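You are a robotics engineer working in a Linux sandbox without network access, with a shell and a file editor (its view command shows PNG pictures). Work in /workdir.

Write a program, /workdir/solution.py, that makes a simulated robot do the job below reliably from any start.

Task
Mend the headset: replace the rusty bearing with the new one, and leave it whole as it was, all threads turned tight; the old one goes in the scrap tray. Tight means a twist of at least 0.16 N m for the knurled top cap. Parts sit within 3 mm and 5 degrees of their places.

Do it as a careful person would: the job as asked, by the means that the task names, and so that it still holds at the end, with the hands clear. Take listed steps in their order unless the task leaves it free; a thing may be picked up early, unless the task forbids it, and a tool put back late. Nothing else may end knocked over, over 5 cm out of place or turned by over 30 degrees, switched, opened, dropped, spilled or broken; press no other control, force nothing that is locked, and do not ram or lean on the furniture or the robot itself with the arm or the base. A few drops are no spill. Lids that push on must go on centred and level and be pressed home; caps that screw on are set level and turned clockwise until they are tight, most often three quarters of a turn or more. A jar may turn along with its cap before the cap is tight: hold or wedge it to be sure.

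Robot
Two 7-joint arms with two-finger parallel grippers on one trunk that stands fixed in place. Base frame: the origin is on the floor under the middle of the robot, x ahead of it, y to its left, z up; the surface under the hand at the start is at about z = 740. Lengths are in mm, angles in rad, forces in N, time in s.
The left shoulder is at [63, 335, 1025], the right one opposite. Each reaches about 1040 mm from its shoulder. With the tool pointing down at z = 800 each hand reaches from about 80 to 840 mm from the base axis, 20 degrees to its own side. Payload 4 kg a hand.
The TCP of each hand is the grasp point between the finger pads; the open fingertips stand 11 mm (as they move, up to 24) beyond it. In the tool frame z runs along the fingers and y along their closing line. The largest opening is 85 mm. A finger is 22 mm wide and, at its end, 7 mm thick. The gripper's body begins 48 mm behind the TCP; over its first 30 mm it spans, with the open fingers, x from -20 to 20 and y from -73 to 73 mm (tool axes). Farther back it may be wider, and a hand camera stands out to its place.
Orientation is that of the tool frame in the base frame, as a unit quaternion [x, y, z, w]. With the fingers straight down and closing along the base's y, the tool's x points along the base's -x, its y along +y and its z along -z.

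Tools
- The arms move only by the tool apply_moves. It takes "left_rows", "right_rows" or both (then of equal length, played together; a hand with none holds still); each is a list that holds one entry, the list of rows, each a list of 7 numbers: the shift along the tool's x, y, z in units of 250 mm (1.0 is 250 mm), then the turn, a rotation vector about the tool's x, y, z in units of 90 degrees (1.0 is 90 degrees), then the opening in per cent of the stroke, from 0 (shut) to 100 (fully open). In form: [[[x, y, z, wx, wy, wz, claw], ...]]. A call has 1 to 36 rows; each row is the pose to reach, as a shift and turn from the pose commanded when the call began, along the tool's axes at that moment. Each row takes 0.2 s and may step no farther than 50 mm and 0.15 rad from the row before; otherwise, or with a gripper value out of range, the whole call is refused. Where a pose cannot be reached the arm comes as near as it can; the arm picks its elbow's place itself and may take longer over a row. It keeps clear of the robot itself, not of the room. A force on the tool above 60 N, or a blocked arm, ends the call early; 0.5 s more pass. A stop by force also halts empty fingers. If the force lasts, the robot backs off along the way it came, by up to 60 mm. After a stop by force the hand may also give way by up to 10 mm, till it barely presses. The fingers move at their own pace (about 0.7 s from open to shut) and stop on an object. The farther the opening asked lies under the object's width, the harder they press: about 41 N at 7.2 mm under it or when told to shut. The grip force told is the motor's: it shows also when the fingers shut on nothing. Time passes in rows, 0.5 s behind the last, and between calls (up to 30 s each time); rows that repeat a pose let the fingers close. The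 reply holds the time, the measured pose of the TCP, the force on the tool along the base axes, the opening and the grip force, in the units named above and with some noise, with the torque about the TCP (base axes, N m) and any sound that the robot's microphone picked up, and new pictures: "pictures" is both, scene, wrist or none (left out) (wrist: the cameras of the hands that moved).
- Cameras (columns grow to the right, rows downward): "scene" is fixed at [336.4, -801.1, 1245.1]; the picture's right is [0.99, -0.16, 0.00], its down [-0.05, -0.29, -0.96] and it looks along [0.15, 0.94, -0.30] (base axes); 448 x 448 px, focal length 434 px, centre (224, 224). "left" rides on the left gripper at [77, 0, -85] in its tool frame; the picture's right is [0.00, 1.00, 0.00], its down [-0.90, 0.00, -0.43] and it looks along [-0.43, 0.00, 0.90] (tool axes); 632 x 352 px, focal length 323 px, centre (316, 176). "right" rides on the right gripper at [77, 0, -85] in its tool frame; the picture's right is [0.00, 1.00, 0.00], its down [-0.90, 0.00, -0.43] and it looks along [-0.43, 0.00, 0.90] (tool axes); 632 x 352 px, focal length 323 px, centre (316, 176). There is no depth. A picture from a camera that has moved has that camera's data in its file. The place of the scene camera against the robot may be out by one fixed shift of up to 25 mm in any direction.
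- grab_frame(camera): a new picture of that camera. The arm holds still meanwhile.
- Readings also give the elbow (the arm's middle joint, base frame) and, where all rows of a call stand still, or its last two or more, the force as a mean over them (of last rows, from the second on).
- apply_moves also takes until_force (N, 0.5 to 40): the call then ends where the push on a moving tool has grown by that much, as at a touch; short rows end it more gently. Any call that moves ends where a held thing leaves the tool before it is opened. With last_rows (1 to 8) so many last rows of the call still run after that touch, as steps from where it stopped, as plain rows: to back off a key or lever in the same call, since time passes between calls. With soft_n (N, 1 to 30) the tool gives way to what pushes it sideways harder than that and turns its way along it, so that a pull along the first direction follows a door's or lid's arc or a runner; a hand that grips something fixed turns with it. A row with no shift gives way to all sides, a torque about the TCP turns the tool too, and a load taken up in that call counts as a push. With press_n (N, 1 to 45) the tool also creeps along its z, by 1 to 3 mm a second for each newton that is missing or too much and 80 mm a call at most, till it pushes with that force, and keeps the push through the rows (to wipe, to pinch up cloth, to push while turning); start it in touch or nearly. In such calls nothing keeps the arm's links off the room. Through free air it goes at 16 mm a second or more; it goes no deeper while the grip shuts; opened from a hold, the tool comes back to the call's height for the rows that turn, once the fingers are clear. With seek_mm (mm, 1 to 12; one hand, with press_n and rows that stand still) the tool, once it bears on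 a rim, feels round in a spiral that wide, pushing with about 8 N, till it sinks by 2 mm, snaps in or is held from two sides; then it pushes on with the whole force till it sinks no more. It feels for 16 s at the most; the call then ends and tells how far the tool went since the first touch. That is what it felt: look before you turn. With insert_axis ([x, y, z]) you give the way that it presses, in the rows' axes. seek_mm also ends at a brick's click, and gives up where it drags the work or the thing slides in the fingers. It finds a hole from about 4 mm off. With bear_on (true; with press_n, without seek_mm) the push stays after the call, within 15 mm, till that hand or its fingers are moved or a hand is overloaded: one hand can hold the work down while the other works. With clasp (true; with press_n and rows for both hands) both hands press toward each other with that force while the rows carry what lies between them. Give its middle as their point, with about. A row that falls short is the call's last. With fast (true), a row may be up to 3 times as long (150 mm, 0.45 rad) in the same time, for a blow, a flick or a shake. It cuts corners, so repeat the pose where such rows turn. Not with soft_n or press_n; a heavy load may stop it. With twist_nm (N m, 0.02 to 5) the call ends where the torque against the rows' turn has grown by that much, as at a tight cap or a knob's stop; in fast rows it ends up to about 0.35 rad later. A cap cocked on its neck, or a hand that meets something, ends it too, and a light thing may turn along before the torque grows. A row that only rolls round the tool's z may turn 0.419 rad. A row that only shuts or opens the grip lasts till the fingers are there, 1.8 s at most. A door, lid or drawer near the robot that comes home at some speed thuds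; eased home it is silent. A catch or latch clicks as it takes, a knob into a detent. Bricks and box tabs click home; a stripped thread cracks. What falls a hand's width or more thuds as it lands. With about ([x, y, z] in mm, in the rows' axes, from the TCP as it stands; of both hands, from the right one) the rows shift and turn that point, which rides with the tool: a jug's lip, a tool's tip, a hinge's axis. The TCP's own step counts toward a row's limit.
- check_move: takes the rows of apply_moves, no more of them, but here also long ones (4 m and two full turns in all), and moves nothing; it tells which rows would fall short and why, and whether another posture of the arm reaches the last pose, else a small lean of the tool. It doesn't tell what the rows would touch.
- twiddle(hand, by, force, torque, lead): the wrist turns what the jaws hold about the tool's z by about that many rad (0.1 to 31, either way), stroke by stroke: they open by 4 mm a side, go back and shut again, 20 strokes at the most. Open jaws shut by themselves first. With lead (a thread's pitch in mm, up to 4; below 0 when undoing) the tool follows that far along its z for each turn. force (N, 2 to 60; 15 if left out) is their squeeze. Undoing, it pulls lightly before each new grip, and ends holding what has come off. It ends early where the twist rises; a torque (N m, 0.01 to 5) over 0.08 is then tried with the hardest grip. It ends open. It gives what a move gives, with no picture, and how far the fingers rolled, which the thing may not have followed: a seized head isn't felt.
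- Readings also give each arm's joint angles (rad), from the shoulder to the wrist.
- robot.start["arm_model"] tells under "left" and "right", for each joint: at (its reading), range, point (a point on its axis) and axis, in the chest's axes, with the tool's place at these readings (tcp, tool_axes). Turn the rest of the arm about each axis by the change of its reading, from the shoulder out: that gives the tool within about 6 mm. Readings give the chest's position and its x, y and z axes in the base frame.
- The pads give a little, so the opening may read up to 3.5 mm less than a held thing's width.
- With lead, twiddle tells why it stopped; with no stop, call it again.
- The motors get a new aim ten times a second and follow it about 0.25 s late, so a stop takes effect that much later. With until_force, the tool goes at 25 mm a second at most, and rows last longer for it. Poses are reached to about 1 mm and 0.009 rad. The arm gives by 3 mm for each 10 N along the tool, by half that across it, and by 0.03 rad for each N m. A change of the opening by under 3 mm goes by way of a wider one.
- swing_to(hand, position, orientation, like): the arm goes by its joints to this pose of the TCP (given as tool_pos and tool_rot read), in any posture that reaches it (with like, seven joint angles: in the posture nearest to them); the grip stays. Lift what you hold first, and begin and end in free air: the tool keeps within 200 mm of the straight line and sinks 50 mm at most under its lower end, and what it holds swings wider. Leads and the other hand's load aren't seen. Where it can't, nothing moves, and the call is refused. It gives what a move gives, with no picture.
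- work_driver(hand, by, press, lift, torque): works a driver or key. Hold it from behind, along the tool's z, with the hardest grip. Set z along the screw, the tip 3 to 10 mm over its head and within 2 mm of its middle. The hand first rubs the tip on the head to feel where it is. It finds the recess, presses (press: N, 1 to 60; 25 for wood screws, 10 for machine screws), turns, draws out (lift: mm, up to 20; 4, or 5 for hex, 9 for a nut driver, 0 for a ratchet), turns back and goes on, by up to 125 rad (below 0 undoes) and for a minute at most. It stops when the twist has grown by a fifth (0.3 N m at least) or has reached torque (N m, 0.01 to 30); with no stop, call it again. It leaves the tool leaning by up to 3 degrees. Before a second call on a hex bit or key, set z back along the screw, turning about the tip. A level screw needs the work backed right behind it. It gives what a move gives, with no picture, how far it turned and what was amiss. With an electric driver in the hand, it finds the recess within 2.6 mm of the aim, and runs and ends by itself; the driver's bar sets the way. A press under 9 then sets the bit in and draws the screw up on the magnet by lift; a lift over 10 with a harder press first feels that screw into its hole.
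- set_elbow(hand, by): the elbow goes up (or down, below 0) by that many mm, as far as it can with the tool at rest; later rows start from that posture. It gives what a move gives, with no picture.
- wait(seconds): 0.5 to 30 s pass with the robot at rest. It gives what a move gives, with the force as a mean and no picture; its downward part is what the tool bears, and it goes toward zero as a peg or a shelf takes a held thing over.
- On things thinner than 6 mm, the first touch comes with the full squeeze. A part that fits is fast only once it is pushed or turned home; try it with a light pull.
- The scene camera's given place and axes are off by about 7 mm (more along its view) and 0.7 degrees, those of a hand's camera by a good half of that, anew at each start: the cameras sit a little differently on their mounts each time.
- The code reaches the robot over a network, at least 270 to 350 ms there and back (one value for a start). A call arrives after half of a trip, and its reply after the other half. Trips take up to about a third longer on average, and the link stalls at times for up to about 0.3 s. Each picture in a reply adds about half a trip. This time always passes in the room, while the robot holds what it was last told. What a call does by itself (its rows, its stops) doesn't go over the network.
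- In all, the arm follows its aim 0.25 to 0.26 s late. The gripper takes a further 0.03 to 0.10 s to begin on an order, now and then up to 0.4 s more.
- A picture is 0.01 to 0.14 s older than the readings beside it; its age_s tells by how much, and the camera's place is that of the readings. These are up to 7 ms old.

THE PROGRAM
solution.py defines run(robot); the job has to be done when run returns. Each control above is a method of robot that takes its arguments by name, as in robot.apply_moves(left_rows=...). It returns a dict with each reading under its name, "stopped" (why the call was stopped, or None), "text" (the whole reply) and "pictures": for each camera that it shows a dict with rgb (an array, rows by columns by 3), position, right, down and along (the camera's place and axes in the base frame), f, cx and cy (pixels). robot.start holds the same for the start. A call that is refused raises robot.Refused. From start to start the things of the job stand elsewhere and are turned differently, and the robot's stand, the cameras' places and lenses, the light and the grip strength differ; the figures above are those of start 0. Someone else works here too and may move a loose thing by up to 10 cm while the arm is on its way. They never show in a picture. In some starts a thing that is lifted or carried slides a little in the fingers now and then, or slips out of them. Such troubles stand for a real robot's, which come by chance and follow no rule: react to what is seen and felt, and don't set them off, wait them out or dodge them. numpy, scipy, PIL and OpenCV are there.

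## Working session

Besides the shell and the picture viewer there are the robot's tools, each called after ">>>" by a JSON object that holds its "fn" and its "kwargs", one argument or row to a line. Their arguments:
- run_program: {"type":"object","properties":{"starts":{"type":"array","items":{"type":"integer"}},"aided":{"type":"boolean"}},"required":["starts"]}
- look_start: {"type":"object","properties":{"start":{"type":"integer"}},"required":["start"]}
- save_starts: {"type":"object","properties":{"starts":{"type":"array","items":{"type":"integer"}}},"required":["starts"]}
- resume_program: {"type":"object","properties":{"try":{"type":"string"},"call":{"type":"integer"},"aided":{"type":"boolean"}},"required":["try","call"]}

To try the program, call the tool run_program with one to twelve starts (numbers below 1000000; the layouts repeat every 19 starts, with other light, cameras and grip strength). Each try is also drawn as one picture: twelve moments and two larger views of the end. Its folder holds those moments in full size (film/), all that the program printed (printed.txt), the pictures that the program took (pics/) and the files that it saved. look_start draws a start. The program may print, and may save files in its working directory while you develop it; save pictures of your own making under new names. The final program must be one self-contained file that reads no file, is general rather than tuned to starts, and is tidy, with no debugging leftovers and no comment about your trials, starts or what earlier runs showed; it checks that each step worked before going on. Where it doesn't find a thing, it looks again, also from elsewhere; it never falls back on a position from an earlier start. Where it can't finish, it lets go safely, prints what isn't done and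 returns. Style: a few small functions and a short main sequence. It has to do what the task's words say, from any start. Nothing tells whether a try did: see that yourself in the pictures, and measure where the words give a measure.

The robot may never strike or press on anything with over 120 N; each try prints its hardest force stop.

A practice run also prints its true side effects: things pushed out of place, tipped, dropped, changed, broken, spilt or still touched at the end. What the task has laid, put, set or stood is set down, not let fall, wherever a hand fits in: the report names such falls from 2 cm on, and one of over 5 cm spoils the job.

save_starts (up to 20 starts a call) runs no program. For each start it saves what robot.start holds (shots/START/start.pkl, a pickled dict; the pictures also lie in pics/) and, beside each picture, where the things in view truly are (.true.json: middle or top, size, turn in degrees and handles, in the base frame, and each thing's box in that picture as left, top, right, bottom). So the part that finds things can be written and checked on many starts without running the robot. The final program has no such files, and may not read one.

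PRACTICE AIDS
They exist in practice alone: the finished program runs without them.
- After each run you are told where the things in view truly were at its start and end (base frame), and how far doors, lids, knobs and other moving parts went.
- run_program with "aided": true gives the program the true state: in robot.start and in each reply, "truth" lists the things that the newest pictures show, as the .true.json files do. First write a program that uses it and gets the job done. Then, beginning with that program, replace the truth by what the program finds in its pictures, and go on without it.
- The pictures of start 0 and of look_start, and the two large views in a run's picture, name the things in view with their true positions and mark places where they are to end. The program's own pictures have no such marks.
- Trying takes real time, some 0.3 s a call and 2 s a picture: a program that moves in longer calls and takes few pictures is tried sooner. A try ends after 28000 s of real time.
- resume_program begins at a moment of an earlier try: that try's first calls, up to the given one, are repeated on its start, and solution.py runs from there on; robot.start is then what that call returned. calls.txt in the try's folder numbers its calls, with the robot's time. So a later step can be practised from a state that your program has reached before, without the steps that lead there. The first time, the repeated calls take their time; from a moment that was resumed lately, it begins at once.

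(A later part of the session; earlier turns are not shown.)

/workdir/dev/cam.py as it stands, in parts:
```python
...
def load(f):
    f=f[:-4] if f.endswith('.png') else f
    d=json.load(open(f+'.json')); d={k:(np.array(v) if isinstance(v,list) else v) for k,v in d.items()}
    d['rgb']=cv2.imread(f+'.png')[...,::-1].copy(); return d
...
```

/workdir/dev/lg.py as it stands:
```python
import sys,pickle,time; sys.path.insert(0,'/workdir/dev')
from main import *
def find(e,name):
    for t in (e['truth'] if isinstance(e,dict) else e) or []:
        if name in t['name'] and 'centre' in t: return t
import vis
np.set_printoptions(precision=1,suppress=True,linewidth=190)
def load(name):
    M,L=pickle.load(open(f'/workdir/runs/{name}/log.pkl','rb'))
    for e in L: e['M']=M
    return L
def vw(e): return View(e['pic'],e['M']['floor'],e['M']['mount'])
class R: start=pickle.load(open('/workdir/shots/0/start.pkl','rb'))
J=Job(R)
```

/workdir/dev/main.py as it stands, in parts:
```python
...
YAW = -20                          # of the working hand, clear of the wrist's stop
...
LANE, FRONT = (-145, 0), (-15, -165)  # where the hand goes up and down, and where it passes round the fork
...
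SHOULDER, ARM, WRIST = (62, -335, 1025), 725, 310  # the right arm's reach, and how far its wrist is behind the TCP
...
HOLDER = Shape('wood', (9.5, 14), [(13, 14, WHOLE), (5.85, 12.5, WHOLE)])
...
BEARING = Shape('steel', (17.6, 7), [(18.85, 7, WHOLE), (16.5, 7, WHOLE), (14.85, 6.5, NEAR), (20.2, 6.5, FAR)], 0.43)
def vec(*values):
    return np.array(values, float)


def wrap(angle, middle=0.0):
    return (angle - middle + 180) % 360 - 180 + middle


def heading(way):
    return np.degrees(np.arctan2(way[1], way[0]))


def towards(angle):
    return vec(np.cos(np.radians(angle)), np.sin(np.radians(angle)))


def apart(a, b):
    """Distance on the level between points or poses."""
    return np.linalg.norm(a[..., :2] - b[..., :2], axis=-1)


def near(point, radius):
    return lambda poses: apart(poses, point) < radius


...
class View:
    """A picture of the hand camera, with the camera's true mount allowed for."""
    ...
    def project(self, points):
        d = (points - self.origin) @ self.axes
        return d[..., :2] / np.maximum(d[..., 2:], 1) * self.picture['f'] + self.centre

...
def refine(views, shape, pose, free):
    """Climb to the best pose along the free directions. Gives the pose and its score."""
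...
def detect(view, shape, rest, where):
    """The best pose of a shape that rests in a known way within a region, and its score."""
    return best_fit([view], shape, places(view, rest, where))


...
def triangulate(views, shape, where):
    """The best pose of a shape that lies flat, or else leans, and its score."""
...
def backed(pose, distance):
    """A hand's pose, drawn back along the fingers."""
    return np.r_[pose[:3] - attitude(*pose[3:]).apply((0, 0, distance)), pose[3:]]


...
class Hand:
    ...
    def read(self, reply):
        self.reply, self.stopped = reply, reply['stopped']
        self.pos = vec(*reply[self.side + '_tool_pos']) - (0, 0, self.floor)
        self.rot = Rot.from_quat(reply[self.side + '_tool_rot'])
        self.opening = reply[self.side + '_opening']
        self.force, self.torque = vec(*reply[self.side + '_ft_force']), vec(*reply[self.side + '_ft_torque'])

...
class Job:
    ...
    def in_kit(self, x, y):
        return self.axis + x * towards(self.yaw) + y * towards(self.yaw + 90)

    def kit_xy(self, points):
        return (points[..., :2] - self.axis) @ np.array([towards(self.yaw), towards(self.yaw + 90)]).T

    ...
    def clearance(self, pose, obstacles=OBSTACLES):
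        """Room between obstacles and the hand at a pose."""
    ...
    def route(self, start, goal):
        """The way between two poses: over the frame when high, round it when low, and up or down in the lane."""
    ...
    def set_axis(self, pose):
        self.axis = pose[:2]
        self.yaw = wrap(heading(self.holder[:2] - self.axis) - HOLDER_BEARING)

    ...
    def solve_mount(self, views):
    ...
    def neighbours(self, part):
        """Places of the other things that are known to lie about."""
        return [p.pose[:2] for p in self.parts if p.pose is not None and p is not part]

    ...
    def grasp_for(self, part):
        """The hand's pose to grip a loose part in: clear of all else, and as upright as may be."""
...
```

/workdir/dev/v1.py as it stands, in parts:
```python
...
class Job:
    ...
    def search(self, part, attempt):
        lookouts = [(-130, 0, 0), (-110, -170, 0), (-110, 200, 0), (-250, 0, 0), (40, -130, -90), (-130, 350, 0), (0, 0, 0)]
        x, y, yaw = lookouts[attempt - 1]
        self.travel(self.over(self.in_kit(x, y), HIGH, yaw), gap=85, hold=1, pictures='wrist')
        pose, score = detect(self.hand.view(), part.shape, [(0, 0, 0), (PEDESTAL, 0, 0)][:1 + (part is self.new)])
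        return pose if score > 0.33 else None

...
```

```bash
cd /workdir; python3 - <<'E'
import json,glob,pickle,numpy as np
for s in list(range(19))+[147,167]:
    r=pickle.load(open(f'shots/{s}/start.pkl','rb'))
    print(s,'R',np.round(r['right_tool_pos']),np.round(r['right_joint angles'],2),np.round(r['right_elbow']),'L',np.round(r['left_tool_pos']),np.round(r['left_joint angles'],2))
print(json.dumps(r['arm_model']['right'])[:1500]); print(r.keys()); print(r['chest position'])
E
for d in runs/040_* runs/036_*; do echo $d $(sed -n 1,14p $d/trace.txt | grep -c swing); done | tr '\n' ' '; head -40 runs/040_start137/trace.txt | cut -c1-160
```

```text
0 R [ 337. -166. 1177.] [ 0.32  0.03 -0.22  1.41  0.01  1.7   2.61] [  72. -336. 1445.] L [ 353.  129. 1177.] [ 0.57  0.11 -0.03  1.32  0.    1.71  2.54]
1 R [ 318. -201. 1248.] [ 0.84 -0.02  0.37  1.23  0.01  1.94  2.67] [  57. -338. 1446.] L [ 356.  122. 1177.] [ 0.62  0.12  0.01  1.31 -0.    1.71  2.53]
2 R [ 347. -144. 1178.] [ 0.5   0.08 -0.08  1.36  0.    1.7   2.57] [  87. -320. 1444.] L [ 360.  108. 1177.] [ 0.62  0.15 -0.02  1.27  0.    1.72  2.5 ]
3 R [ 342. -156. 1177.] [ 0.53  0.05 -0.01  1.39  0.    1.7   2.59] [  78. -326. 1445.] L [ 353.  131. 1177.] [0.59 0.1  0.   1.33 0.   1.71 2.55]
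4 R [ 363.  -98. 1177.] [ 0.63  0.17 -0.03  1.25  0.    1.72  2.48] [ 121. -294. 1438.] L [ 337.  167. 1208.] [ 0.51  0.04 -0.02  1.3   0.    1.8   2.61]
5 R [ 339. -163. 1177.] [ 0.29  0.04 -0.26  1.4   0.01  1.7   2.6 ] [  74. -331. 1448.] L [ 353.  130. 1177.] [ 0.52  0.11 -0.09  1.32  0.01  1.71  2.53]
6 R [ 358. -115. 1177.] [ 0.57  0.14 -0.06  1.29  0.01  1.71  2.51] [ 110. -306. 1440.] L [ 397.  233. 1177.] [-0.23  0.13 -0.6   1.32  0.07  1.71  2.78]
7 R [ 334. -174. 1177.] [ 0.45  0.01 -0.06  1.43  0.    1.7   2.63] [  68. -336. 1444.] L [ 342.  155. 1178.] [ 0.5   0.05 -0.05  1.39  0.    1.7   2.59]
8 R [ 364.  -94. 1177.] [ 0.63  0.18 -0.04  1.24  0.01  1.72  2.48] [ 126. -291. 1437.] L [ 343.  154. 1177.] [ 0.61  0.05  0.06  1.39 -0.    1.7   2.59]
9 R [ 364.  -95. 1177.] [ 0.65  0.18 -0.    1.24  0.    1.72  2.48] [ 121. -290. 1439.] L [ 330.  180. 1228.] [0.51 0.02 0.   1.25 0.   1.87 2.64]
10 R [ 370.  -64. 1177.] [ 0.66  0.24 -0.06  1.16  0.02  1.74  2.42] [ 140. -274. 1435.] L [ 299.  228. 1236.] [ 1.28 -0.15  0.7   1.35  0.1   1.91  2.6 ]
11 R [ 356. -121. 1177.] [ 0.58  0.12 -0.04  1.31  0.    1.71  2.53] [ 105. -306. 1441.] L [ 335.  170. 1177.] [ 0.33  0.02 -0.2   1.42  0.    1.7   2.62]
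12 R [ 332. -177. 1229.] [ 0.49  0.03 -0.02  1.24  0.    1.87  2.63] [  71. -328. 1443.] L [ 346.  148. 1177.] [ 0.58  0.06  0.02  1.37 -0.    1.7   2.58]
13 R [ 341. -160. 1224.] [ 0.52  0.06 -0.02  1.22  0.    1.86  2.6 ] [  87. -319. 1444.] L [ 352.  132. 1177.] [ 0.56  0.1  -0.04  1.33  0.    1.71  2.54]
14 R [ 359. -111. 1177.] [ 0.62  0.14 -0.01  1.28  0.    1.72  2.51] [ 111. -299. 1441.] L [ 398.  231. 1177.] [-0.38  0.16 -0.81  1.32  0.12  1.71  2.74]
15 R [ 354. -293. 1177.] [-1.23  0.32 -1.8   1.45  0.32  1.76  2.62] [  89. -454. 1428.] L [ 459.   31. 1177.] [ 0.56  0.5  -0.19  0.78  0.09  1.87  2.44]
16 R [ 359. -114. 1177.] [ 0.57  0.14 -0.07  1.29  0.01  1.72  2.51] [ 111. -301. 1440.] L [ 372.  271. 1204.] [-0.97  0.3  -1.61  1.3   0.32  1.84  2.59]
17 R [ 346. -147. 1177.] [ 0.56  0.07 -0.    1.37  0.    1.7   2.58] [  88. -320. 1446.] L [ 364.   95. 1208.] [ 0.5   0.2  -0.21  1.12  0.04  1.83  2.44]
18 R [ 349. -140. 1177.] [ 0.5   0.08 -0.08  1.35  0.01  1.71  2.56] [  93. -316. 1444.] L [ 361.  107. 1177.] [ 0.6   0.15 -0.04  1.27  0.    1.72  2.5 ]
147 R [ 325. -558. 1177.] [-0.15  0.09  0.64  1.36 -0.05  1.71 -2.36] [ 101. -344. 1443.] L [ 340.  160. 1177.] [ 0.43  0.04 -0.12  1.4   0.    1.7   2.6 ]
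167 R [ 314. -207. 1206.] [ 0.68 -0.06  0.21  1.41  0.01  1.8   2.68] [  43. -352. 1445.] L [ 458.   35. 1178.] [ 0.62  0.48 -0.02  0.8   0.01  1.86  2.5 ]
{"at": [0.68103, -0.06475, 0.21276, 1.40848, 0.01414, 1.79629, 2.67594], "range": [[-3.05433, 3.05433], [-2.19911, 2.19911], [-3.05433, 3.05433], [0.03491, 2.53073], [-3.05433, 3.05433], [-2.04204, 2.04204], [-3.05433, 3.05433]], "point": [[60.0, -330.0, -128.4], [63.4, -334.2, 0.0], [56.8, -347.7, 209.9], [43.4, -350.6, 420.0], [222.0, -253.7, 466.7], [314.2, -207.2, 490.3], [314.1, -207.0, 322.9]], "axis": [[0.0, 0.0, 1.0], [-0.6295, 0.777, 0.0], [0.0502, 0.0407, -0.9979], [-0.4517, 0.8921, 0.0136], [-0.871, -0.4375, -0.2236], [-0.4489, 0.8936, -0.0001], [0.0, 0.0001, 1.0]], "slides": [false, false, false, false, false, false, false], "tcp": [314.1, -207.0, 180.8], "tool_axes": [[-1.0, 0.0, 0.0], [0.0, 1.0, -0.0001], [0.0, -0.0001, -1.0]]}
dict_keys(['stopped', 'text', 't', 'left_tool_pos', 'left_tool_rot', 'left_ft_force', 'left_ft_torque', 'left_opening', 'left_gripper_force', 'left_joint angles', 'left_elbow', 'right_tool_pos', 'right_tool_rot', 'right_ft_force', 'right_ft_torque', 'right_opening', 'right_gripper_force', 'right_joint angles', 'right_elbow', 'chest position', 'chest axes', 'pictures', 'arm_model'])
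[-0.1, 0.0, 1024.8]
runs/040_start132 0 runs/040_start133 0 runs/040_start134 0 runs/040_start135 0 runs/040_start137 0 runs/040_start139 0 runs/040_start141 0 runs/040_start142 0 runs/040_start143 0 runs/040_start144 0 runs/040_start145 0 runs/040_start146 0 runs/036_start118 0 runs/036_start120 0 runs/036_start122 0 runs/036_start123 0 runs/036_start124 0 runs/036_start125 0 runs/036_start127 0 runs/036_start128 0 runs/036_start130 0 runs/036_start136 0 runs/036_start138 0 runs/036_start140 0 > survey()
 #1 t3.9 L   [429.8, 589.4, 451.4] [-250.0, -0.1] F 1.3  op 85.2 j1 -0.293   
 > look_for(holder,spot_holder)
 < look_for = [500.5, -166.2, 0.0, 0.0, 0.0]
 > look_for(top cap,spot_cap)
  #2 t5.8    [449.3, -58.2, 428.8] [0.0, 0.1] F 0.8  op 85.2 j1 0.597   PIC0
 < look_for = [602.1, -39.0, 278.0, 0.0, 0.0]
 > look_for(scrap tray,spot_tray)
 < look_for = [437.1, 302.8]
 #3 t7.6    [472.7, -172.0, 429.8] [0.0, 0.0] F 1.5  op 85.2 j1 0.358   
 > calibrate()
  #4 t11.4    [498.4, -166.3, 112.9] [-19.9, 0.0] F 0.7  op 85.2 j1 0.36   
  #5 t12.9    [500.8, -167.1, 111.6] [-20.0, -0.1] F 0.9  op 85.2 j1 0.36   PIC1
  #6 t14.7    [543.8, -181.2, 163.5] [-19.9, -0.1] F 0.3  op 85.2 j1 0.316   PIC2
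  #7 t16.7    [443.1, -202.6, 125.6] [-20.0, 0.0] F 1.1  op 85.2 j1 0.346   PIC3
  #8 t18.8    [521.9, -138.0, 84.2] [-20.0, 0.0] F 0.8  op 85.2 j1 0.403   PIC4
  #9 t20.7    [499.9, -167.1, 63.0] [-20.0, 0.0] F 0.5  op 85.2 j1 0.358   PIC5
  #10 t24.6    [501.7, -165.3, 66.1] [-110.1, -0.2] F 0.5  op 85.2 j1 0.646   PIC6
  #11 t26.6    [452.4, -180.3, 148.0] [-110.1, -0.1] F 0.9  op 85.2 j1 0.752   PIC7
  #12 t30.5    [461.0, -195.3, 144.5] [-200.0, -0.0] F 0.8  op 85.2 j1 0.96   PIC8
  #13 t32.5    [502.1, -164.6, 65.1] [-200.0, -0.2] F 1.0  op 85.2 j1 0.869   PIC9
  #14 t37.1    [497.6, -169.7, 64.5] [-65.1, -0.3] F 1.2  op 14.6 j1 0.487   
  #15 t39.2    [496.5, -171.7, 65.0] [-20.0, 0.1] F 0.9  op 14.6 j1 0.335   
  #16 t42.5   until_f=3 [495.7, -170.9, 38.3] [-19.9, 0.1] F 1.1  op 14.6 j1 0.333 row 12 : TOUCH  
 mount [0.5, -2.4, -6.5, 0.0, -0.4, 0.1] floor 751.9850063468444 axis [602.1, -39.0] yaw 0.15 lugs 90.00
 > locate(new bearing)
  #17 t44.9    [450.9, -37.6, 238.9] [-20.1, -0.2] F 1.0  op 85.2 j1 0.606   PIC10
  < guess = [417.5, -173.4, 0.0, 0.0, 0.0]
  > examine(new bearing,[417.5, -173.4, 0.0, 0.0, 0.0])
   #18 t48.0    [401.8, -222.9, 103.7] [-20.1, 0.1] F 0.4  op 85.2 j1 0.283   PIC11
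   #19 t49.9    [434.5, -124.8, 100.2] [-20.0, 0.1] F 1.1  op 85.2 j1 0.49   PIC12
   < triangulate((view,view),steel,where) = ([416.5, -170.9, 10.0, 0.0, 0.0],0.65)
  < examine = True
    pose [416.5, -170.9, 10.0, 0.0, 0.0] flipped False TRUE None
 < locate = True
 > sight_cap()
  #20 t56.2    [601.6, -42.0, 320.3] [-19.7, 0.1] F 0.5  op 60.0 j1 0.483   PIC13
  #21 t59.4    [602.8, -39.2, 319.9] [-89.8, 0.0] F 1.0  op 60.0 j1 0.529   PIC14
 mount [0.5, -2.4, -6.5, 0.0, -0.4, 0.1] floor 751.9850063468444 axis [601.4, -40.3] yaw 0.02 lugs 89.97
> bring(top cap,park)
```

>>> {"fn": "save_starts", "kwargs": {
  "starts": [200,201,202,203,204,205,206,207,208,209,210,211,212,213,214,215,216,217,218,219]
}}

```text
shots/200: start.pkl, pics/000_scene.true.json, pics/000_right.true.json, pics/000_left.true.json
shots/201: start.pkl, pics/000_scene.true.json, pics/000_right.true.json, pics/000_left.true.json
shots/202: start.pkl, pics/000_scene.true.json, pics/000_right.true.json, pics/000_left.true.json
shots/203: start.pkl, pics/000_scene.true.json, pics/000_right.true.json, pics/000_left.true.json
shots/204: start.pkl, pics/000_scene.true.json, pics/000_right.true.json, pics/000_left.true.json
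shots/205: start.pkl, pics/000_scene.true.json, pics/000_right.true.json, pics/000_left.true.json
shots/206: start.pkl, pics/000_scene.true.json, pics/000_right.true.json, pics/000_left.true.json
shots/207: start.pkl, pics/000_scene.true.json, pics/000_right.true.json, pics/000_left.true.json
shots/208: start.pkl, pics/000_scene.true.json, pics/000_right.true.json, pics/000_left.true.json
shots/209: start.pkl, pics/000_scene.true.json, pics/000_right.true.json, pics/000_left.true.json
shots/210: start.pkl, pics/000_scene.true.json, pics/000_right.true.json, pics/000_left.true.json
shots/211: start.pkl, pics/000_scene.true.json, pics/000_right.true.json, pics/000_left.true.json
shots/212: start.pkl, pics/000_scene.true.json, pics/000_right.true.json, pics/000_left.true.json
shots/213: start.pkl, pics/000_scene.true.json, pics/000_right.true.json, pics/000_left.true.json
shots/214: start.pkl, pics/000_scene.true.json, pics/000_right.true.json, pics/000_left.true.json
shots/215: start.pkl, pics/000_scene.true.json, pics/000_right.true.json, pics/000_left.true.json
shots/216: start.pkl, pics/000_scene.true.json, pics/000_right.true.json, pics/000_left.true.json
shots/217: start.pkl, pics/000_scene.true.json, pics/000_right.true.json, pics/000_left.true.json
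shots/218: start.pkl, pics/000_scene.true.json, pics/000_right.true.json, pics/000_left.true.json
shots/219: start.pkl, pics/000_scene.true.json, pics/000_right.true.json, pics/000_left.true.json
```

>>> {"fn": "save_starts", "kwargs": {
  "starts": [220,221,222,223,224,225,226,227,228,229,230,231,232,233,234,235,236,237,238,239]
}}

```text
shots/220: start.pkl, pics/000_scene.true.json, pics/000_right.true.json, pics/000_left.true.json
shots/221: start.pkl, pics/000_scene.true.json, pics/000_right.true.json, pics/000_left.true.json
shots/222: start.pkl, pics/000_scene.true.json, pics/000_right.true.json, pics/000_left.true.json
shots/223: start.pkl, pics/000_scene.true.json, pics/000_right.true.json, pics/000_left.true.json
shots/224: start.pkl, pics/000_scene.true.json, pics/000_right.true.json, pics/000_left.true.json
shots/225: start.pkl, pics/000_scene.true.json, pics/000_right.true.json, pics/000_left.true.json
shots/226: start.pkl, pics/000_scene.true.json, pics/000_right.true.json, pics/000_left.true.json
shots/227: start.pkl, pics/000_scene.true.json, pics/000_right.true.json, pics/000_left.true.json
shots/228: start.pkl, pics/000_scene.true.json, pics/000_right.true.json, pics/000_left.true.json
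shots/229: start.pkl, pics/000_scene.true.json, pics/000_right.true.json, pics/000_left.true.json
shots/230: start.pkl, pics/000_scene.true.json, pics/000_right.true.json, pics/000_left.true.json
shots/231: start.pkl, pics/000_scene.true.json, pics/000_right.true.json, pics/000_left.true.json
shots/232: start.pkl, pics/000_scene.true.json, pics/000_right.true.json, pics/000_left.true.json
shots/233: start.pkl, pics/000_scene.true.json, pics/000_right.true.json, pics/000_left.true.json
shots/234: start.pkl, pics/000_scene.true.json, pics/000_right.true.json, pics/000_left.true.json
shots/235: start.pkl, pics/000_scene.true.json, pics/000_right.true.json, pics/000_left.true.json
shots/236: start.pkl, pics/000_scene.true.json, pics/000_right.true.json, pics/000_left.true.json
shots/237: start.pkl, pics/000_scene.true.json, pics/000_right.true.json, pics/000_left.true.json
shots/238: start.pkl, pics/000_scene.true.json, pics/000_right.true.json, pics/000_left.true.json
shots/239: start.pkl, pics/000_scene.true.json, pics/000_right.true.json, pics/000_left.true.json
```

>>> {"fn": "save_starts", "kwargs": {
  "starts": [240,241,242,243,244,245,246,247,248,249,250,251,252,253,254,255,256,257,258,259]
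}}

```text
shots/240: start.pkl, pics/000_scene.true.json, pics/000_right.true.json, pics/000_left.true.json
shots/241: start.pkl, pics/000_scene.true.json, pics/000_right.true.json, pics/000_left.true.json
shots/242: start.pkl, pics/000_scene.true.json, pics/000_right.true.json, pics/000_left.true.json
shots/243: start.pkl, pics/000_scene.true.json, pics/000_right.true.json, pics/000_left.true.json
shots/244: start.pkl, pics/000_scene.true.json, pics/000_right.true.json, pics/000_left.true.json
shots/245: start.pkl, pics/000_scene.true.json, pics/000_right.true.json, pics/000_left.true.json
shots/246: start.pkl, pics/000_scene.true.json, pics/000_right.true.json, pics/000_left.true.json
shots/247: start.pkl, pics/000_scene.true.json, pics/000_right.true.json, pics/000_left.true.json
shots/248: start.pkl, pics/000_scene.true.json, pics/000_right.true.json, pics/000_left.true.json
shots/249: start.pkl, pics/000_scene.true.json, pics/000_right.true.json, pics/000_left.true.json
shots/250: start.pkl, pics/000_scene.true.json, pics/000_right.true.json, pics/000_left.true.json
shots/251: start.pkl, pics/000_scene.true.json, pics/000_right.true.json, pics/000_left.true.json
shots/252: start.pkl, pics/000_scene.true.json, pics/000_right.true.json, pics/000_left.true.json
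shots/253: start.pkl, pics/000_scene.true.json, pics/000_right.true.json, pics/000_left.true.json
shots/254: start.pkl, pics/000_scene.true.json, pics/000_right.true.json, pics/000_left.true.json
shots/255: start.pkl, pics/000_scene.true.json, pics/000_right.true.json, pics/000_left.true.json
shots/256: start.pkl, pics/000_scene.true.json, pics/000_right.true.json, pics/000_left.true.json
shots/257: start.pkl, pics/000_scene.true.json, pics/000_right.true.json, pics/000_left.true.json
shots/258: start.pkl, pics/000_scene.true.json, pics/000_right.true.json, pics/000_left.true.json
shots/259: start.pkl, pics/000_scene.true.json, pics/000_right.true.json, pics/000_left.true.json
```

```bash
cd /workdir; cat > dev/post.py <<'E'
import json,glob,pickle,numpy as np,os
S=sorted(int(s) for s in os.listdir('/workdir/shots'))
print(len(S))
for s in S:
    r=pickle.load(open(f'/workdir/shots/{s}/start.pkl','rb'))
    for side in ('right','left'):
        q=np.array(r[side+'_joint angles']); p=np.array(r[side+'_tool_pos'])
        if np.abs(q-[0.55,0.1,0,1.3,0,1.7,2.55]).max()>0.9 or np.abs(np.array(r[side+'_tool_rot'])-[0,1,0,0]).max()>0.02 or p[2]<1170:
            print(s,s%19,side,np.round(p),np.round(q,2),np.round(r[side+'_elbow']),r[side+'_tool_rot'])
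E
python3 dev/post.py
```

```text
81
14 14 left [ 398.  231. 1177.] [-0.38  0.16 -0.81  1.32  0.12  1.71  2.74] [ 117.  361. 1443.] [0.0, 1.0, 0.0, 0.0]
15 15 right [ 354. -293. 1177.] [-1.23  0.32 -1.8   1.45  0.32  1.76  2.62] [  89. -454. 1428.] [0.0, 1.0, 0.0, 0.0]
16 16 left [ 372.  271. 1204.] [-0.97  0.3  -1.61  1.3   0.32  1.84  2.59] [ 116.  438. 1429.] [0.0, 1.0, 0.0, 0.0]
147 14 right [ 325. -558. 1177.] [-0.15  0.09  0.64  1.36 -0.05  1.71 -2.36] [ 101. -344. 1443.] [0.0, 1.0, 0.0, 0.0]
205 15 right [ 392. -240. 1177.] [ 2.22 -0.36  1.48  1.39  0.36  1.77  2.48] [ 156. -434. 1422.] [0.0, 1.0, 0.0, 0.0]
211 2 right [ 397. -232. 1178.] [ 2.27 -0.35  1.54  1.37  0.35  1.77  2.48] [ 159. -430. 1424.] [0.0, 1.0, 0.0, 0.0]
219 10 left [ 383.  254. 1177.] [-0.87  0.37 -1.61  1.36  0.38  1.78  2.47] [ 146.  450. 1418.] [0.0, 1.0, 0.0, 0.001]
221 12 right [ 403. -223. 1178.] [-0.39  0.19 -0.87  1.3   0.15  1.72  2.69] [ 125. -367. 1437.] [0.0, 1.0, 0.001, 0.001]
229 1 right [ 311. -212. 1248.] [ 1.74 -0.16  1.06  1.27  0.15  1.95  2.51] [  76. -390. 1441.] [0.0, 1.0, 0.0, 0.0]
230 2 right [ 402. -224. 1178.] [-0.4   0.19 -0.88  1.3   0.14  1.72  2.69] [ 127. -365. 1440.] [0.0, 1.0, 0.001, 0.001]
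233 5 right [ 396. -234. 1177.] [ 2.26 -0.34  1.54  1.37  0.35  1.77  2.48] [ 159. -427. 1423.] [0.0, 1.0, 0.0, 0.0]
240 12 right [ 397. -231. 1178.] [-0.66  0.28 -1.3   1.31  0.28  1.74  2.56] [ 141. -406. 1432.] [0.0, 1.0, 0.001, 0.001]
243 15 right [ 340. -310. 1220.] [ 1.57 -0.26  1.1   1.37  0.25  1.88  2.73] [  69. -433. 1431.] [0.0, 1.0, 0.0, 0.0]
246 18 right [ 404. -221. 1178.] [-0.37  0.19 -0.87  1.29  0.15  1.72  2.68] [ 127. -366. 1439.] [0.0, 1.0, 0.001, 0.001]
251 4 right [ 325. -558. 1177.] [-0.16  0.09  0.63  1.36 -0.05  1.71 -2.36] [  99. -340. 1443.] [0.0, 1.0, 0.0, 0.0]
256 9 left [ 401.  225. 1177.] [-0.53  0.23 -1.09  1.3   0.21  1.73  2.62] [ 135.  382. 1436.] [0.0, 1.0, 0.0, 0.0]
```

```bash
cd /workdir; python3 - <<'E'
import json,glob,numpy as np,sys
sys.path.insert(0,'dev')
from main import *
out=[]
for f in sorted(glob.glob('runs/041_start167/pics/*_right.json')):
    j=json.load(open(f)); n=int(f[-14:-11])
    if n<125: continue
    A=np.array([j[k] for k in ('right','down','along')]).T
    C=np.array([[0,1,0],[-.9,0,-.43],[-.43,0,.9]]).T
    R=A@np.linalg.inv(C); p=np.array(j['position'])-R@[77,0,-85]-(551,-190,752)
    yaw=wrap(heading(R[:,1])-90,-160); al=R[:,2]
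    out.append(f"{n}:{np.round(p).astype(int).tolist()} y{yaw:.0f} l{heading((-al[2],-al[:2]@towards(yaw))):.0f}")
print(' | '.join(out[:75])); print(len(out))
E
sed -n 125,175p runs/041_start167/calls.txt | awk '{printf "%s:%s ", $1,$2}'; cat dev/vis.py | head -50
```

```text
125:[-78, -201, 72] y-20 l0 | 126:[-213, 235, 169] y-20 l0 | 128:[2, 1, 321] y-20 l0 | 141:[0, 2, 322] y-20 l0 | 154:[-180, 326, 77] y-20 l0 | 155:[-213, 239, 169] y-20 l-0 | 156:[-184, -129, 78] y-20 l0 | 163:[1, 4, 318] y-20 l0 | 165:[0, 3, 321] y-20 l0 | 169:[-149, 3, 239] y-20 l0 | 170:[-113, -188, 100] y-20 l0 | 171:[-79, -91, 99] y-20 l0 | 173:[-193, 185, 212] y-20 l-0 | 174:[-170, -169, 210] y-20 l0 | 175:[-205, -176, 101] y-20 l0 | 177:[-168, -82, 99] y-20 l-0 | 178:[-151, 92, 89] y-20 l-25 | 180:[-3, -96, 101] y-290 l0 | 182:[-98, -64, 100] y-290 l0 | 184:[-151, 285, 91] y-20 l-25 | 186:[11, -126, 200] y-270 l0 | 188:[-150, 281, 149] y-290 l0 | 190:[-78, -98, 321] y-20 l-20 | 191:[-121, -147, 249] y-120 l0 | 193:[-232, -111, 99] y-110 l-0 | 194:[-139, -145, 100] y-110 l0 | 195:[-152, 132, 320] y-20 l-20 | 197:[-80, -100, 101] y-200 l0 | 198:[-114, -192, 101] y-200 l0 | 208:[-59, -105, 99] y-245 l0 | 209:[-151, -147, 99] y-245 l0 | 211:[-149, 3, 240] y-20 l-0 | 212:[-112, -185, 100] y-20 l0 | 214:[-77, -89, 99] y-20 l0 | 215:[-191, 184, 213] y-20 l0 | 217:[-74, -106, 100] y-200 l-0 | 218:[-110, -199, 101] y-200 l-0 | 220:[-170, -168, 209] y-20 l0 | 223:[-170, -82, 100] y-200 l-0 | 224:[-204, -176, 99] y-200 l0 | 226:[-151, 92, 90] y-20 l-25 | 227:[-152, 283, 90] y-20 l-25 | 230:[11, -126, 200] y-270 l0 | 231:[-140, -146, 101] y-290 l0 | 232:[-235, -110, 98] y-290 l0 | 233:[-148, 282, 148] y-290 l0 | 236:[-79, -96, 321] y-20 l-20 | 237:[-121, -149, 252] y-120 l-0 | 238:[-202, -174, 100] y-20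 l0 | 239:[-170, -78, 99] y-20 l0 | 240:[-149, 132, 320] y-20 l-20 | 242:[-47, -161, 101] y-290 l0 | 244:[-142, -127, 101] y-290 l0 | 245:[-10, -98, 102] y-290 l0 | 246:[-106, -64, 101] y-290 l0 | 248:[0, 2, 321] y-20 l0 | 252:[-149, 3, 240] y-20 l0 | 253:[-110, -183, 101] y-20 l0 | 254:[-78, -89, 100] y-20 l-0 | 255:[-190, 181, 210] y-20 l-0 | 258:[-74, -107, 100] y-200 l0 | 259:[-108, -201, 101] y-200 l0 | 268:[-45, -93, 102] y-200 l-0 | 269:[-80, -188, 100] y-200 l-0 | 278:[-47, -91, 99] y-200 l-0 | 279:[-81, -187, 101] y-200 l-0 | 289:[-49, -93, 100] y-200 l-0 | 290:[-83, -187, 101] y-200 l-0 | 300:[-51, -92, 100] y-200 l-0 | 301:[-86, -187, 101] y-200 l-0 | 308:[-50, -92, 99] y-200 l0 | 309:[-84, -186, 101] y-200 l-0 | 315:[-49, -93, 99] y-200 l0 | 316:[-85, -188, 100] y-200 l0 | 323:[-51, -93, 99] y-200 l0
86
125:438.0 126:443.2 127:445.3 128:446.9 129:448.3 130:450.3 131:453.5 132:454.8 133:457.6 134:458.8 135:459.9 136:461.3 137:462.7 138:466.7 139:468.6 140:474.3 141:475.7 142:477.3 143:479.7 144:489.6 145:491.5 146:498.0 147:514.6 148:522.1 149:523.9 150:534.9 151:546.6 152:552.8 153:555.2 154:562.8 155:568.9 156:579.3 157:584.9 158:595.8 159:609.1 160:613.7 161:621.0 162:627.1 163:628.9 164:641.7 165:646.8 166:651.0 167:652.8 168:660.7 169:662.3 170:665.1 171:666.3 172:668.2 173:669.6 174:671.0 175:675.4 import itertools
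import numpy as np, cv2
from scipy.spatial.transform import Rotation as Rot
from scipy.optimize import least_squares

WHOLE, NEAR, FAR = 0, 1, -1
def tube(outer, inner, height):
    return [(outer, height, WHOLE), (inner, height, WHOLE), (outer, 0, NEAR), (inner, 0, FAR)]
SHAPES = dict(
    holder=[(12, 14, WHOLE), (5, 14, WHOLE), (12, 0, NEAR)],
    steerer=[(14.3, -1, FAR), (4, 0, WHOLE)],
    orange=tube(17.5, 14.6, 10), gold=tube(17.5, 14.6, 10), blue=tube(17.5, 14.6, 5),
    clamp=tube(19, 14.6, 22), rusty=tube(20, 15, 7), new=tube(20, 15, 7),
    dust=[(22, 0, NEAR), (22, 6, FAR), (15, 11, WHOLE)],
    cap=[(17.6, 13, WHOLE), (17.6, 0, NEAR)])

class View:
    def __init__(self, picture, mount=np.zeros(6)):
        self.picture = picture
        self.remount(mount)
        self.rgb = np.asarray(picture['rgb'], np.float32)
        self.slopes = {}
    def remount(self, mount):
        p = self.picture
        axes = np.array([p['right'], p['down'], p['along']], float).T
        self.origin = np.array(p['position'], float) + axes @ mount[:3]
        self.axes = axes @ Rot.from_rotvec(mount[3:], degrees=True).as_matrix()
    def project(self, points):
        d = (points - self.origin) @ self.axes
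        return d[..., :2] / np.maximum(d[..., 2:], 1) * self.picture['f'] + [self.picture['cx'], self.picture['cy']]
    def onz(self, uv, z):
        p = self.picture
        d = self.axes @ [(uv[0]-p['cx'])/p['f'], (uv[1]-p['cy'])/p['f'], 1]
        return self.origin + d * (z - self.origin[2]) / d[2]
    def slope(self, blur):
        if blur not in self.slopes:
            soft = cv2.GaussianBlur(np.sqrt(self.rgb + 4), (0, 0), blur)
            self.slopes[blur] = [cv2.Sobel(soft, cv2.CV_32F, dx, 1 - dx) * blur / 8 for dx in (1, 0)]
        return self.slopes[blur]

def sample(image, uv):
    return cv2.remap(image, (uv - 0.5).astype(np.float32), None, cv2.INTER_LINEAR)

def rim(shape, n=48):
    a = np.arange(n) * 2 * np.pi / n
    out = np.stack([np.cos(a), np.sin(a), 0 * a], 1)
    pts = np.concatenate([out * r + [0, 0, h] for r, h, _ in shape])
    return pts, np.tile(out, (len(shape), 1)), np.repeat([s for _, _, s in shape], n)

def edge_score(view, shape, poses, blur):
```

```bash
cd /workdir; cat > dev/sheet.py <<'E'
import sys,cv2,numpy as np
d=sys.argv[1]; ims=[]
for n in sys.argv[2:]:
    im=cv2.imread(f'/workdir/runs/{d}/pics/{int(n):03d}_right.png'); cv2.putText(im,n,(5,20),0,0.7,(0,255,255),2); ims.append(im)
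while len(ims)%2: ims.append(0*ims[0])
cv2.imwrite('/tmp/sheet.png',np.vstack([np.hstack(ims[i:i+2]) for i in range(0,len(ims),2)]))
E
python3 dev/sheet.py 041_start167 156 163 165 186 198 269 178 188
```

```text
(no output)
```

View /tmp/sheet.png

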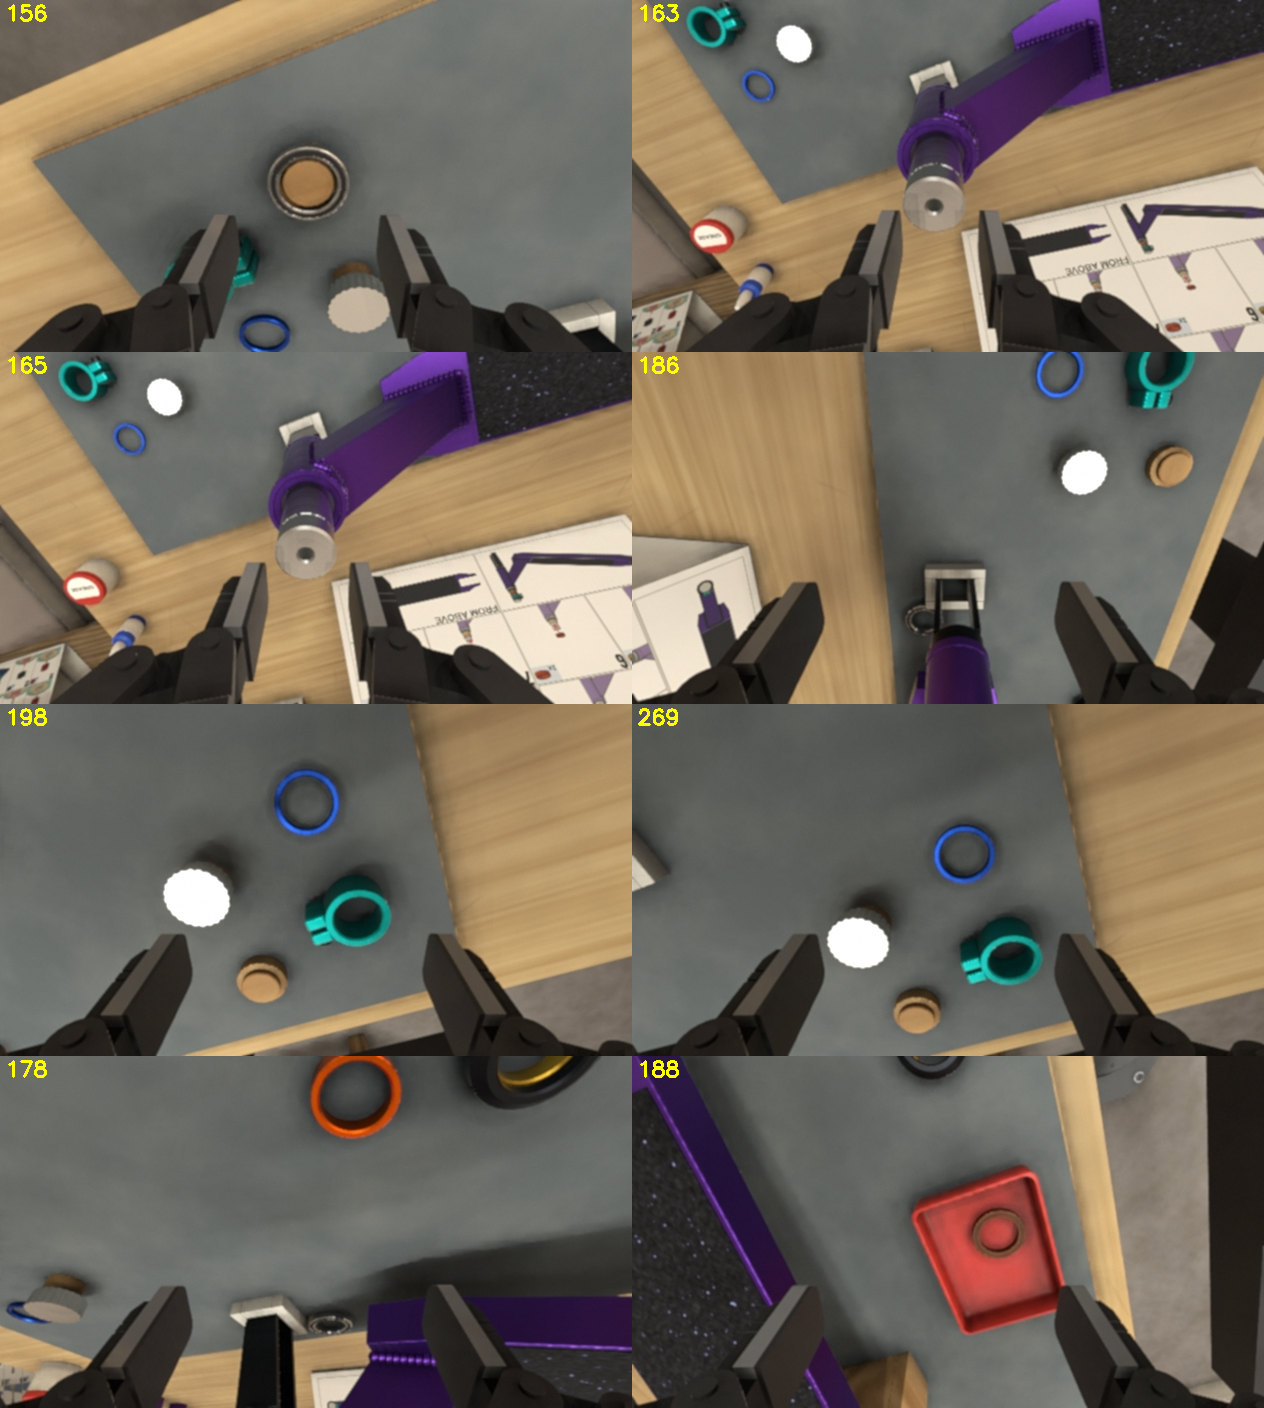

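```bash
cd /workdir; cat > dev/w1.py <<'E'
import json,glob,sys
sys.path.insert(0,'/workdir/dev')
from lg import *
def pic(d,n):
    j=json.load(open(f'/workdir/runs/{d}/pics/{n:03d}_right.json')); j['rgb']=cv2.imread(f'/workdir/runs/{d}/pics/{n:03d}_right.png')[...,::-1]; return j
def calib(d,holder):
    ns=[int(f[-14:-11]) for f in sorted(glob.glob(f'/workdir/runs/{d}/pics/*_right.json'))][1:11]
    J.holder=vec(*holder,0,0,0); J.hand.floor=752; J.hand.mount=np.zeros(6); views=[]
    for n in ns:
        v=View(pic(d,n),752,np.zeros(6)); p,s=detect(v,HOLDER,(0,0,0),near(J.holder,30))
        if s>.45: views.append((v,v.project(p[:3]+(0,0,14))))
    J.solve_mount(views); return lambda n: View(pic(d,n),752,J.hand.mount)
if __name__=='__main__':
    V=calib('041_start167',(446,-320)); J.set_axis(vec(551,-190)); print(J.hand.mount,J.holder,J.yaw)
    J.ring.pose=vec(472,-393,0,0,0); J.clamp.pose=vec(401,-399,0,0,0); J.cap.pose=vec(446,-320,14,0,0); J.gold.pose=vec(372,-3,0,0,0); J.cover.pose=vec(373,-3,6,0,0); J.orange.pose=vec(372,-68,0,0,0); J.rusty.pose=vec(372,136,4,0,0)
    for n in (169,173,174,178,184,186,188,190,191,195):
        v=V(n); g=J.guess(J.new,v,[]); print(n,'guess',None if g is None else (J.kit_xy(g),g[2:],round(refine([v],BEARING,g,np.eye(5)[:2])[1],2)),'true',refine([v],BEARING,vec(584,-148,0,0,0),np.eye(5)[:2]))
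    for a,b,g in ((197,198,(-108,-135)),(197,198,(-80,-195)),(258,259,(-108,-135)),(268,269,(-108,-135)),(268,269,(-80,-195))):
        guess=J.in_kit(*g)
        where=lambda poses: np.all([apart(poses, guess) < 25] + [apart(poses, place) > 8 for place in J.neighbours(J.new)], 0)
        p,s=triangulate([V(a),V(b)],BEARING,where); print(a,b,g,J.kit_xy(p),p[2:],s)
E
python3 dev/w1.py
```

```text
[2.6 1.5 2.7 0.1 0.2 0.1] [ 445.9 -319. ] -0.36662779008690904
169 guess (array([16. , 42.2]), array([ 10.3,  30.1, -13.4]), np.float64(0.43)) true (array([ 587.8, -146.2,    0. ,    0. ,    0. ]), np.float64(0.35426459426565016))
173 guess (array([ -91.8, -152.9]), array([0., 0., 0.]), np.float64(0.57)) true (array([ 586.3, -149.9,    0. ,    0. ,    0. ]), np.float64(0.18091641957641036))
174 guess (array([-186. , -129.9]), array([0., 0., 0.]), np.float64(0.3)) true (array([ 586.8, -149.9,    0. ,    0. ,    0. ]), np.float64(0.19351680839600882))
178 guess (array([27.3, 47.9]), array([0., 0., 0.]), np.float64(0.46)) true (array([ 589.4, -148.1,    0. ,    0. ,    0. ]), np.float64(0.0))
184 guess None true (array([ 585.8, -144.9,    0. ,    0. ,    0. ]), np.float64(0.0))
186 guess (array([-2.3, 30.7]), array([0., 0., 0.]), np.float64(0.49)) true (array([ 585.3, -148.8,    0. ,    0. ,    0. ]), np.float64(0.27899427369013574))
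188 guess None true (array([ 584., -148.,    0.,    0.,    0.]), np.float64(0.0))
190 guess None true (array([ 586.3, -144.4,    0. ,    0. ,    0. ]), np.float64(0.15926081895464816))
191 guess (array([-183.7, -129.4]), array([0., 0., 0.]), np.float64(0.34)) true (array([ 584., -148.,    0.,    0.,    0.]), np.float64(0.0))
195 guess (array([ -95.1, -145.2]), array([0., 0., 0.]), np.float64(0.64)) true (array([ 582. , -152.4,    0. ,    0. ,    0. ]), np.float64(0.199450101956294))
197 198 (-108, -135) [-104.5 -127.8] [14.  0.  0.] 0.43884858808445837
197 198 (-80, -195) [ -80.1 -202. ] [-12.   0.   0.] 0.3125112893665037
258 259 (-108, -135) [-103.7 -126.9] [14.  0.  0.] 0.46439785495593583
268 269 (-108, -135) [-104.7 -126.1] [14.  0.  0.] 0.4817732556019124
268 269 (-80, -195) [ -73.6 -201.5] [4. 0. 0.] 0.3165513555236546
```

```bash
cd /workdir; cat > dev/w2.py <<'E'
import sys
sys.path.insert(0,'/workdir/dev')
from lg import *
for ax in ((501,-40),(601,-90),(651,-90)):
    J.holder=vec(*ax)+(-105,-130); J.set_axis(vec(*ax)); J.hand.floor=752
    print(ax)
    for x in (-60,-30,0,30,55,85):
        row=[]
        for y in (-80,-45,0,45,80,120,200):
            if abs(x)<45 and abs(y)<44: row.append(' '*21); continue
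            J.new.pose=vec(*J.in_kit(x,y),0 if x<65 else -12,0,0)
            try:
                g=J.grasp_for(J.new); b=backed(g,50)
                r=J.route(vec(*J.in_kit(*LANE),100,YAW,0),b)+[b]
                room=min(J.clearance(p) for a,c in zip(r,r[1:]) for p in np.linspace(a,c,15))
                re=np.linalg.norm(backed(g,WRIST)[:3]+(0,0,752)-SHOULDER)-ARM
                row.append(f'{g[3]:4.0f}/{g[4]:3.0f} c{J.clearance(g):3.0f} w{room:3.0f} {"R" if re>0 else " "} ')
            except Stuck: row.append('none'.ljust(21))
        print(f'{x:4d}',''.join(row))
E
python3 dev/w2.py
```

```text
(501, -40)
 -60  -65/  0 c 15 w 15   -290/-15 c 17 w 21    -20/-28 c 20 w 43   -200/ 40 c 16 w 31   -155/ 40 c 17 w 24   -155/ 40 c 17 w 24   -200/ 40 c  0 w 13   
 -30 -245/  0 c 14 w 14   -290/-28 c 18 w 21                        none                 none                 none                 none                 
   0 -245/-15 c 21 w 26   -290/-28 c  8 w 26                        none                 none                 none                 none                 
  30 -290/-15 c 19 w 25   -290/-28 c -2 w 20                        none                 none                 none                 none                 
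  55 -110/ 40 c  7 w 26   -110/ 40 c  1 w 16   none                 none                 none                 none                 none                 
  85 -155/ 40 c  0 w 19   none                 none                 none                 none                 none                 none                 
(601, -90)
 -60  -65/  0 c 15 w 15   -290/-15 c 17 w 21    -20/-28 c 20 w 43   -200/ 40 c 16 w 31   -155/ 40 c 17 w 24   -155/ 40 c 17 w 24   -200/ 40 c  0 w 13   
 -30 -245/  0 c 14 w 14   -290/-28 c 18 w 21                        none                 none                 none                 none                 
   0 -245/-15 c 21 w 26   -290/-28 c  8 w 26                        none                 none                 none                 none                 
  30 -290/-15 c 19 w 25   -290/-28 c -2 w 20                        none                 none                 none                 none                 
  55 -110/ 40 c  7 w 26   -110/ 40 c  1 w 16   none                 none                 none                 none                 none                 
  85 -155/ 40 c  0 w 19   none                 none                 none                 none                 none                 none                 
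(651, -90)
 -60  -65/  0 c 15 w 15   -290/-15 c 17 w 21    -20/-28 c 20 w 43   -200/ 40 c 16 w 31   -155/ 40 c 17 w 24   -155/ 40 c 17 w 24   -200/ 40 c  0 w 13   
 -30 -245/  0 c 14 w 14   -290/-28 c 18 w 21                        none                 none                 none                 none                 
   0 -245/-15 c 21 w 26   -290/-28 c  8 w 26                        none                 none                 none                 none                 
  30 -290/-15 c 19 w 25   -290/-28 c -2 w 20                        none                 none                 none                 none                 
  55 -110/ 40 c  7 w 26   -110/ 40 c  1 w 16   none                 none                 none                 none                 none                 
  85 -155/ 40 c  0 w 19   none                 none                 none                 none                 none                 none                 
```

```bash
cd /workdir; python3 - <<'E'
import glob,re
n=0
for f in sorted(glob.glob('runs/0*/trace.txt')):
    L=open(f).read().split('\n'); ax=None; part=None; n+=1; prev=''
    for l in L:
        m=re.search(r'axis \[([-\d.]+), ([-\d.]+)\]',l)
        if m: ax=(float(m[1]),float(m[2]))
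        m=re.search(r'> bring\(([^)]*)\)',l)
        if m: part=m[1]
        if 'left the tool' in l and ax:
            m=re.search(r't([\d.]+) .*?\[([-\d.]+), ([-\d.]+), ([-\d.]+)\]',l); p=re.search(r't([\d.]+) ',prev)
            print(f[5:-10],part,'t',m[1],'dt',round(float(m[1])-float(p[1]),1),round(float(m[2])-ax[0]),round(float(m[3])-ax[1]),round(float(m[4])),re.search(r'row \d+|$',l)[0])
        if re.match(r'\s*#\d+ t',l): prev=l
print(n)
E
```

```text
020_start6 new bearing,park t 480.6 dt 2.0 -51 -23 29 row 3
021_start0 rusty bearing,scrap t 423.6 dt 4.2 -142 268 190 row 17
021_start3 gold spacer,put_on t 644.5 dt 1.4 1 -1 303 row 2
021_start5 rusty bearing,scrap t 414.5 dt 2.5 -130 -1 235 row 8
024_start0 compression ring,park t 392.1 dt 3.8 1 -1 315 row 15
027_start2 new bearing,park t 796.5 dt 1.3 -250 1 40 row 3
028_start35 rusty bearing,scrap t 442.5 dt 2.5 -146 0 228 row 8
028_start59 top cap,park t 246.2 dt 5.5 -104 -130 61 row 19
029_start35 rusty bearing,scrap t 429.2 dt 3.6 -151 49 69 row 14
032_start106 rusty bearing,scrap t 447.1 dt 5.5 -177 325 40 row 22
032_start107 top cap,put_on t 713.2 dt 3.0 -146 1 267 row 10
032_start111 rusty bearing,scrap t 454.1 dt 1.8 -111 0 320 row 5
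032_start112 rusty bearing,scrap t 428.4 dt 2.4 1 -1 272 row 8
032_start112 compression ring,put_on t 554.6 dt 1.2 0 0 316 row 2
035_start113 rusty bearing,scrap t 446.1 dt 3.3 -145 0 100 row 12
035_start114 top cap,put_on t 684.8 dt 2.3 -144 2 157 row 8
035_start119 rusty bearing,scrap t 446.9 dt 3.8 -1 -1 306 row 15
036_start127 gold spacer,park t 324.9 dt 3.0 0 1 309 row 12
036_start140 rusty bearing,scrap t 436.8 dt 2.8 -147 2 218 row 9
037_start101 compression ring,park t 1192.0 dt 3.5 0 1 299 row 14
037_start107 dust cover,park t 958.8 dt 3.9 -21 -2 322 row 14
037_start128 dust cover,park t 659.6 dt 1.5 0 0 320 row 2
038_start107 compression ring,park t 447.1 dt 4.4 -131 29 157 row 18
038_start113 compression ring,park t 428.4 dt 1.6 0 1 252 row 4
038_start113 rusty bearing,scrap t 562.4 dt 1.6 -31 202 162 row 3
038_start128 clamp,park t 274.6 dt 1.1 -1 0 320 row 1
039_start107 compression ring,park t 445.0 dt 3.8 -146 -2 220 row 15
039_start107 orange spacer,put_on t 948.8 dt 2.6 -144 2 121 row 9
039_start107 orange spacer,put_on t 986.5 dt 2.4 -144 0 184 row 8
039_start112 compression ring,park t 429.7 dt 2.8 0 0 283 row 10
039_start112 rusty bearing,scrap t 539.4 dt 1.7 -24 262 116 row 3
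039_start112 new bearing,put_on t 744.2 dt 3.2 -144 0 238 row 12
039_start113 compression ring,park t 426.0 dt 2.4 0 0 268 row 8
039_start128 compression ring,park t 432.1 dt 5.7 -7 218 154 row 23
040_start143 rusty bearing,scrap t 431.5 dt 3.1 -144 0 123 row 11
040_start144 top cap,park t 247.6 dt 5.5 -105 -131 61 row 20
116
```

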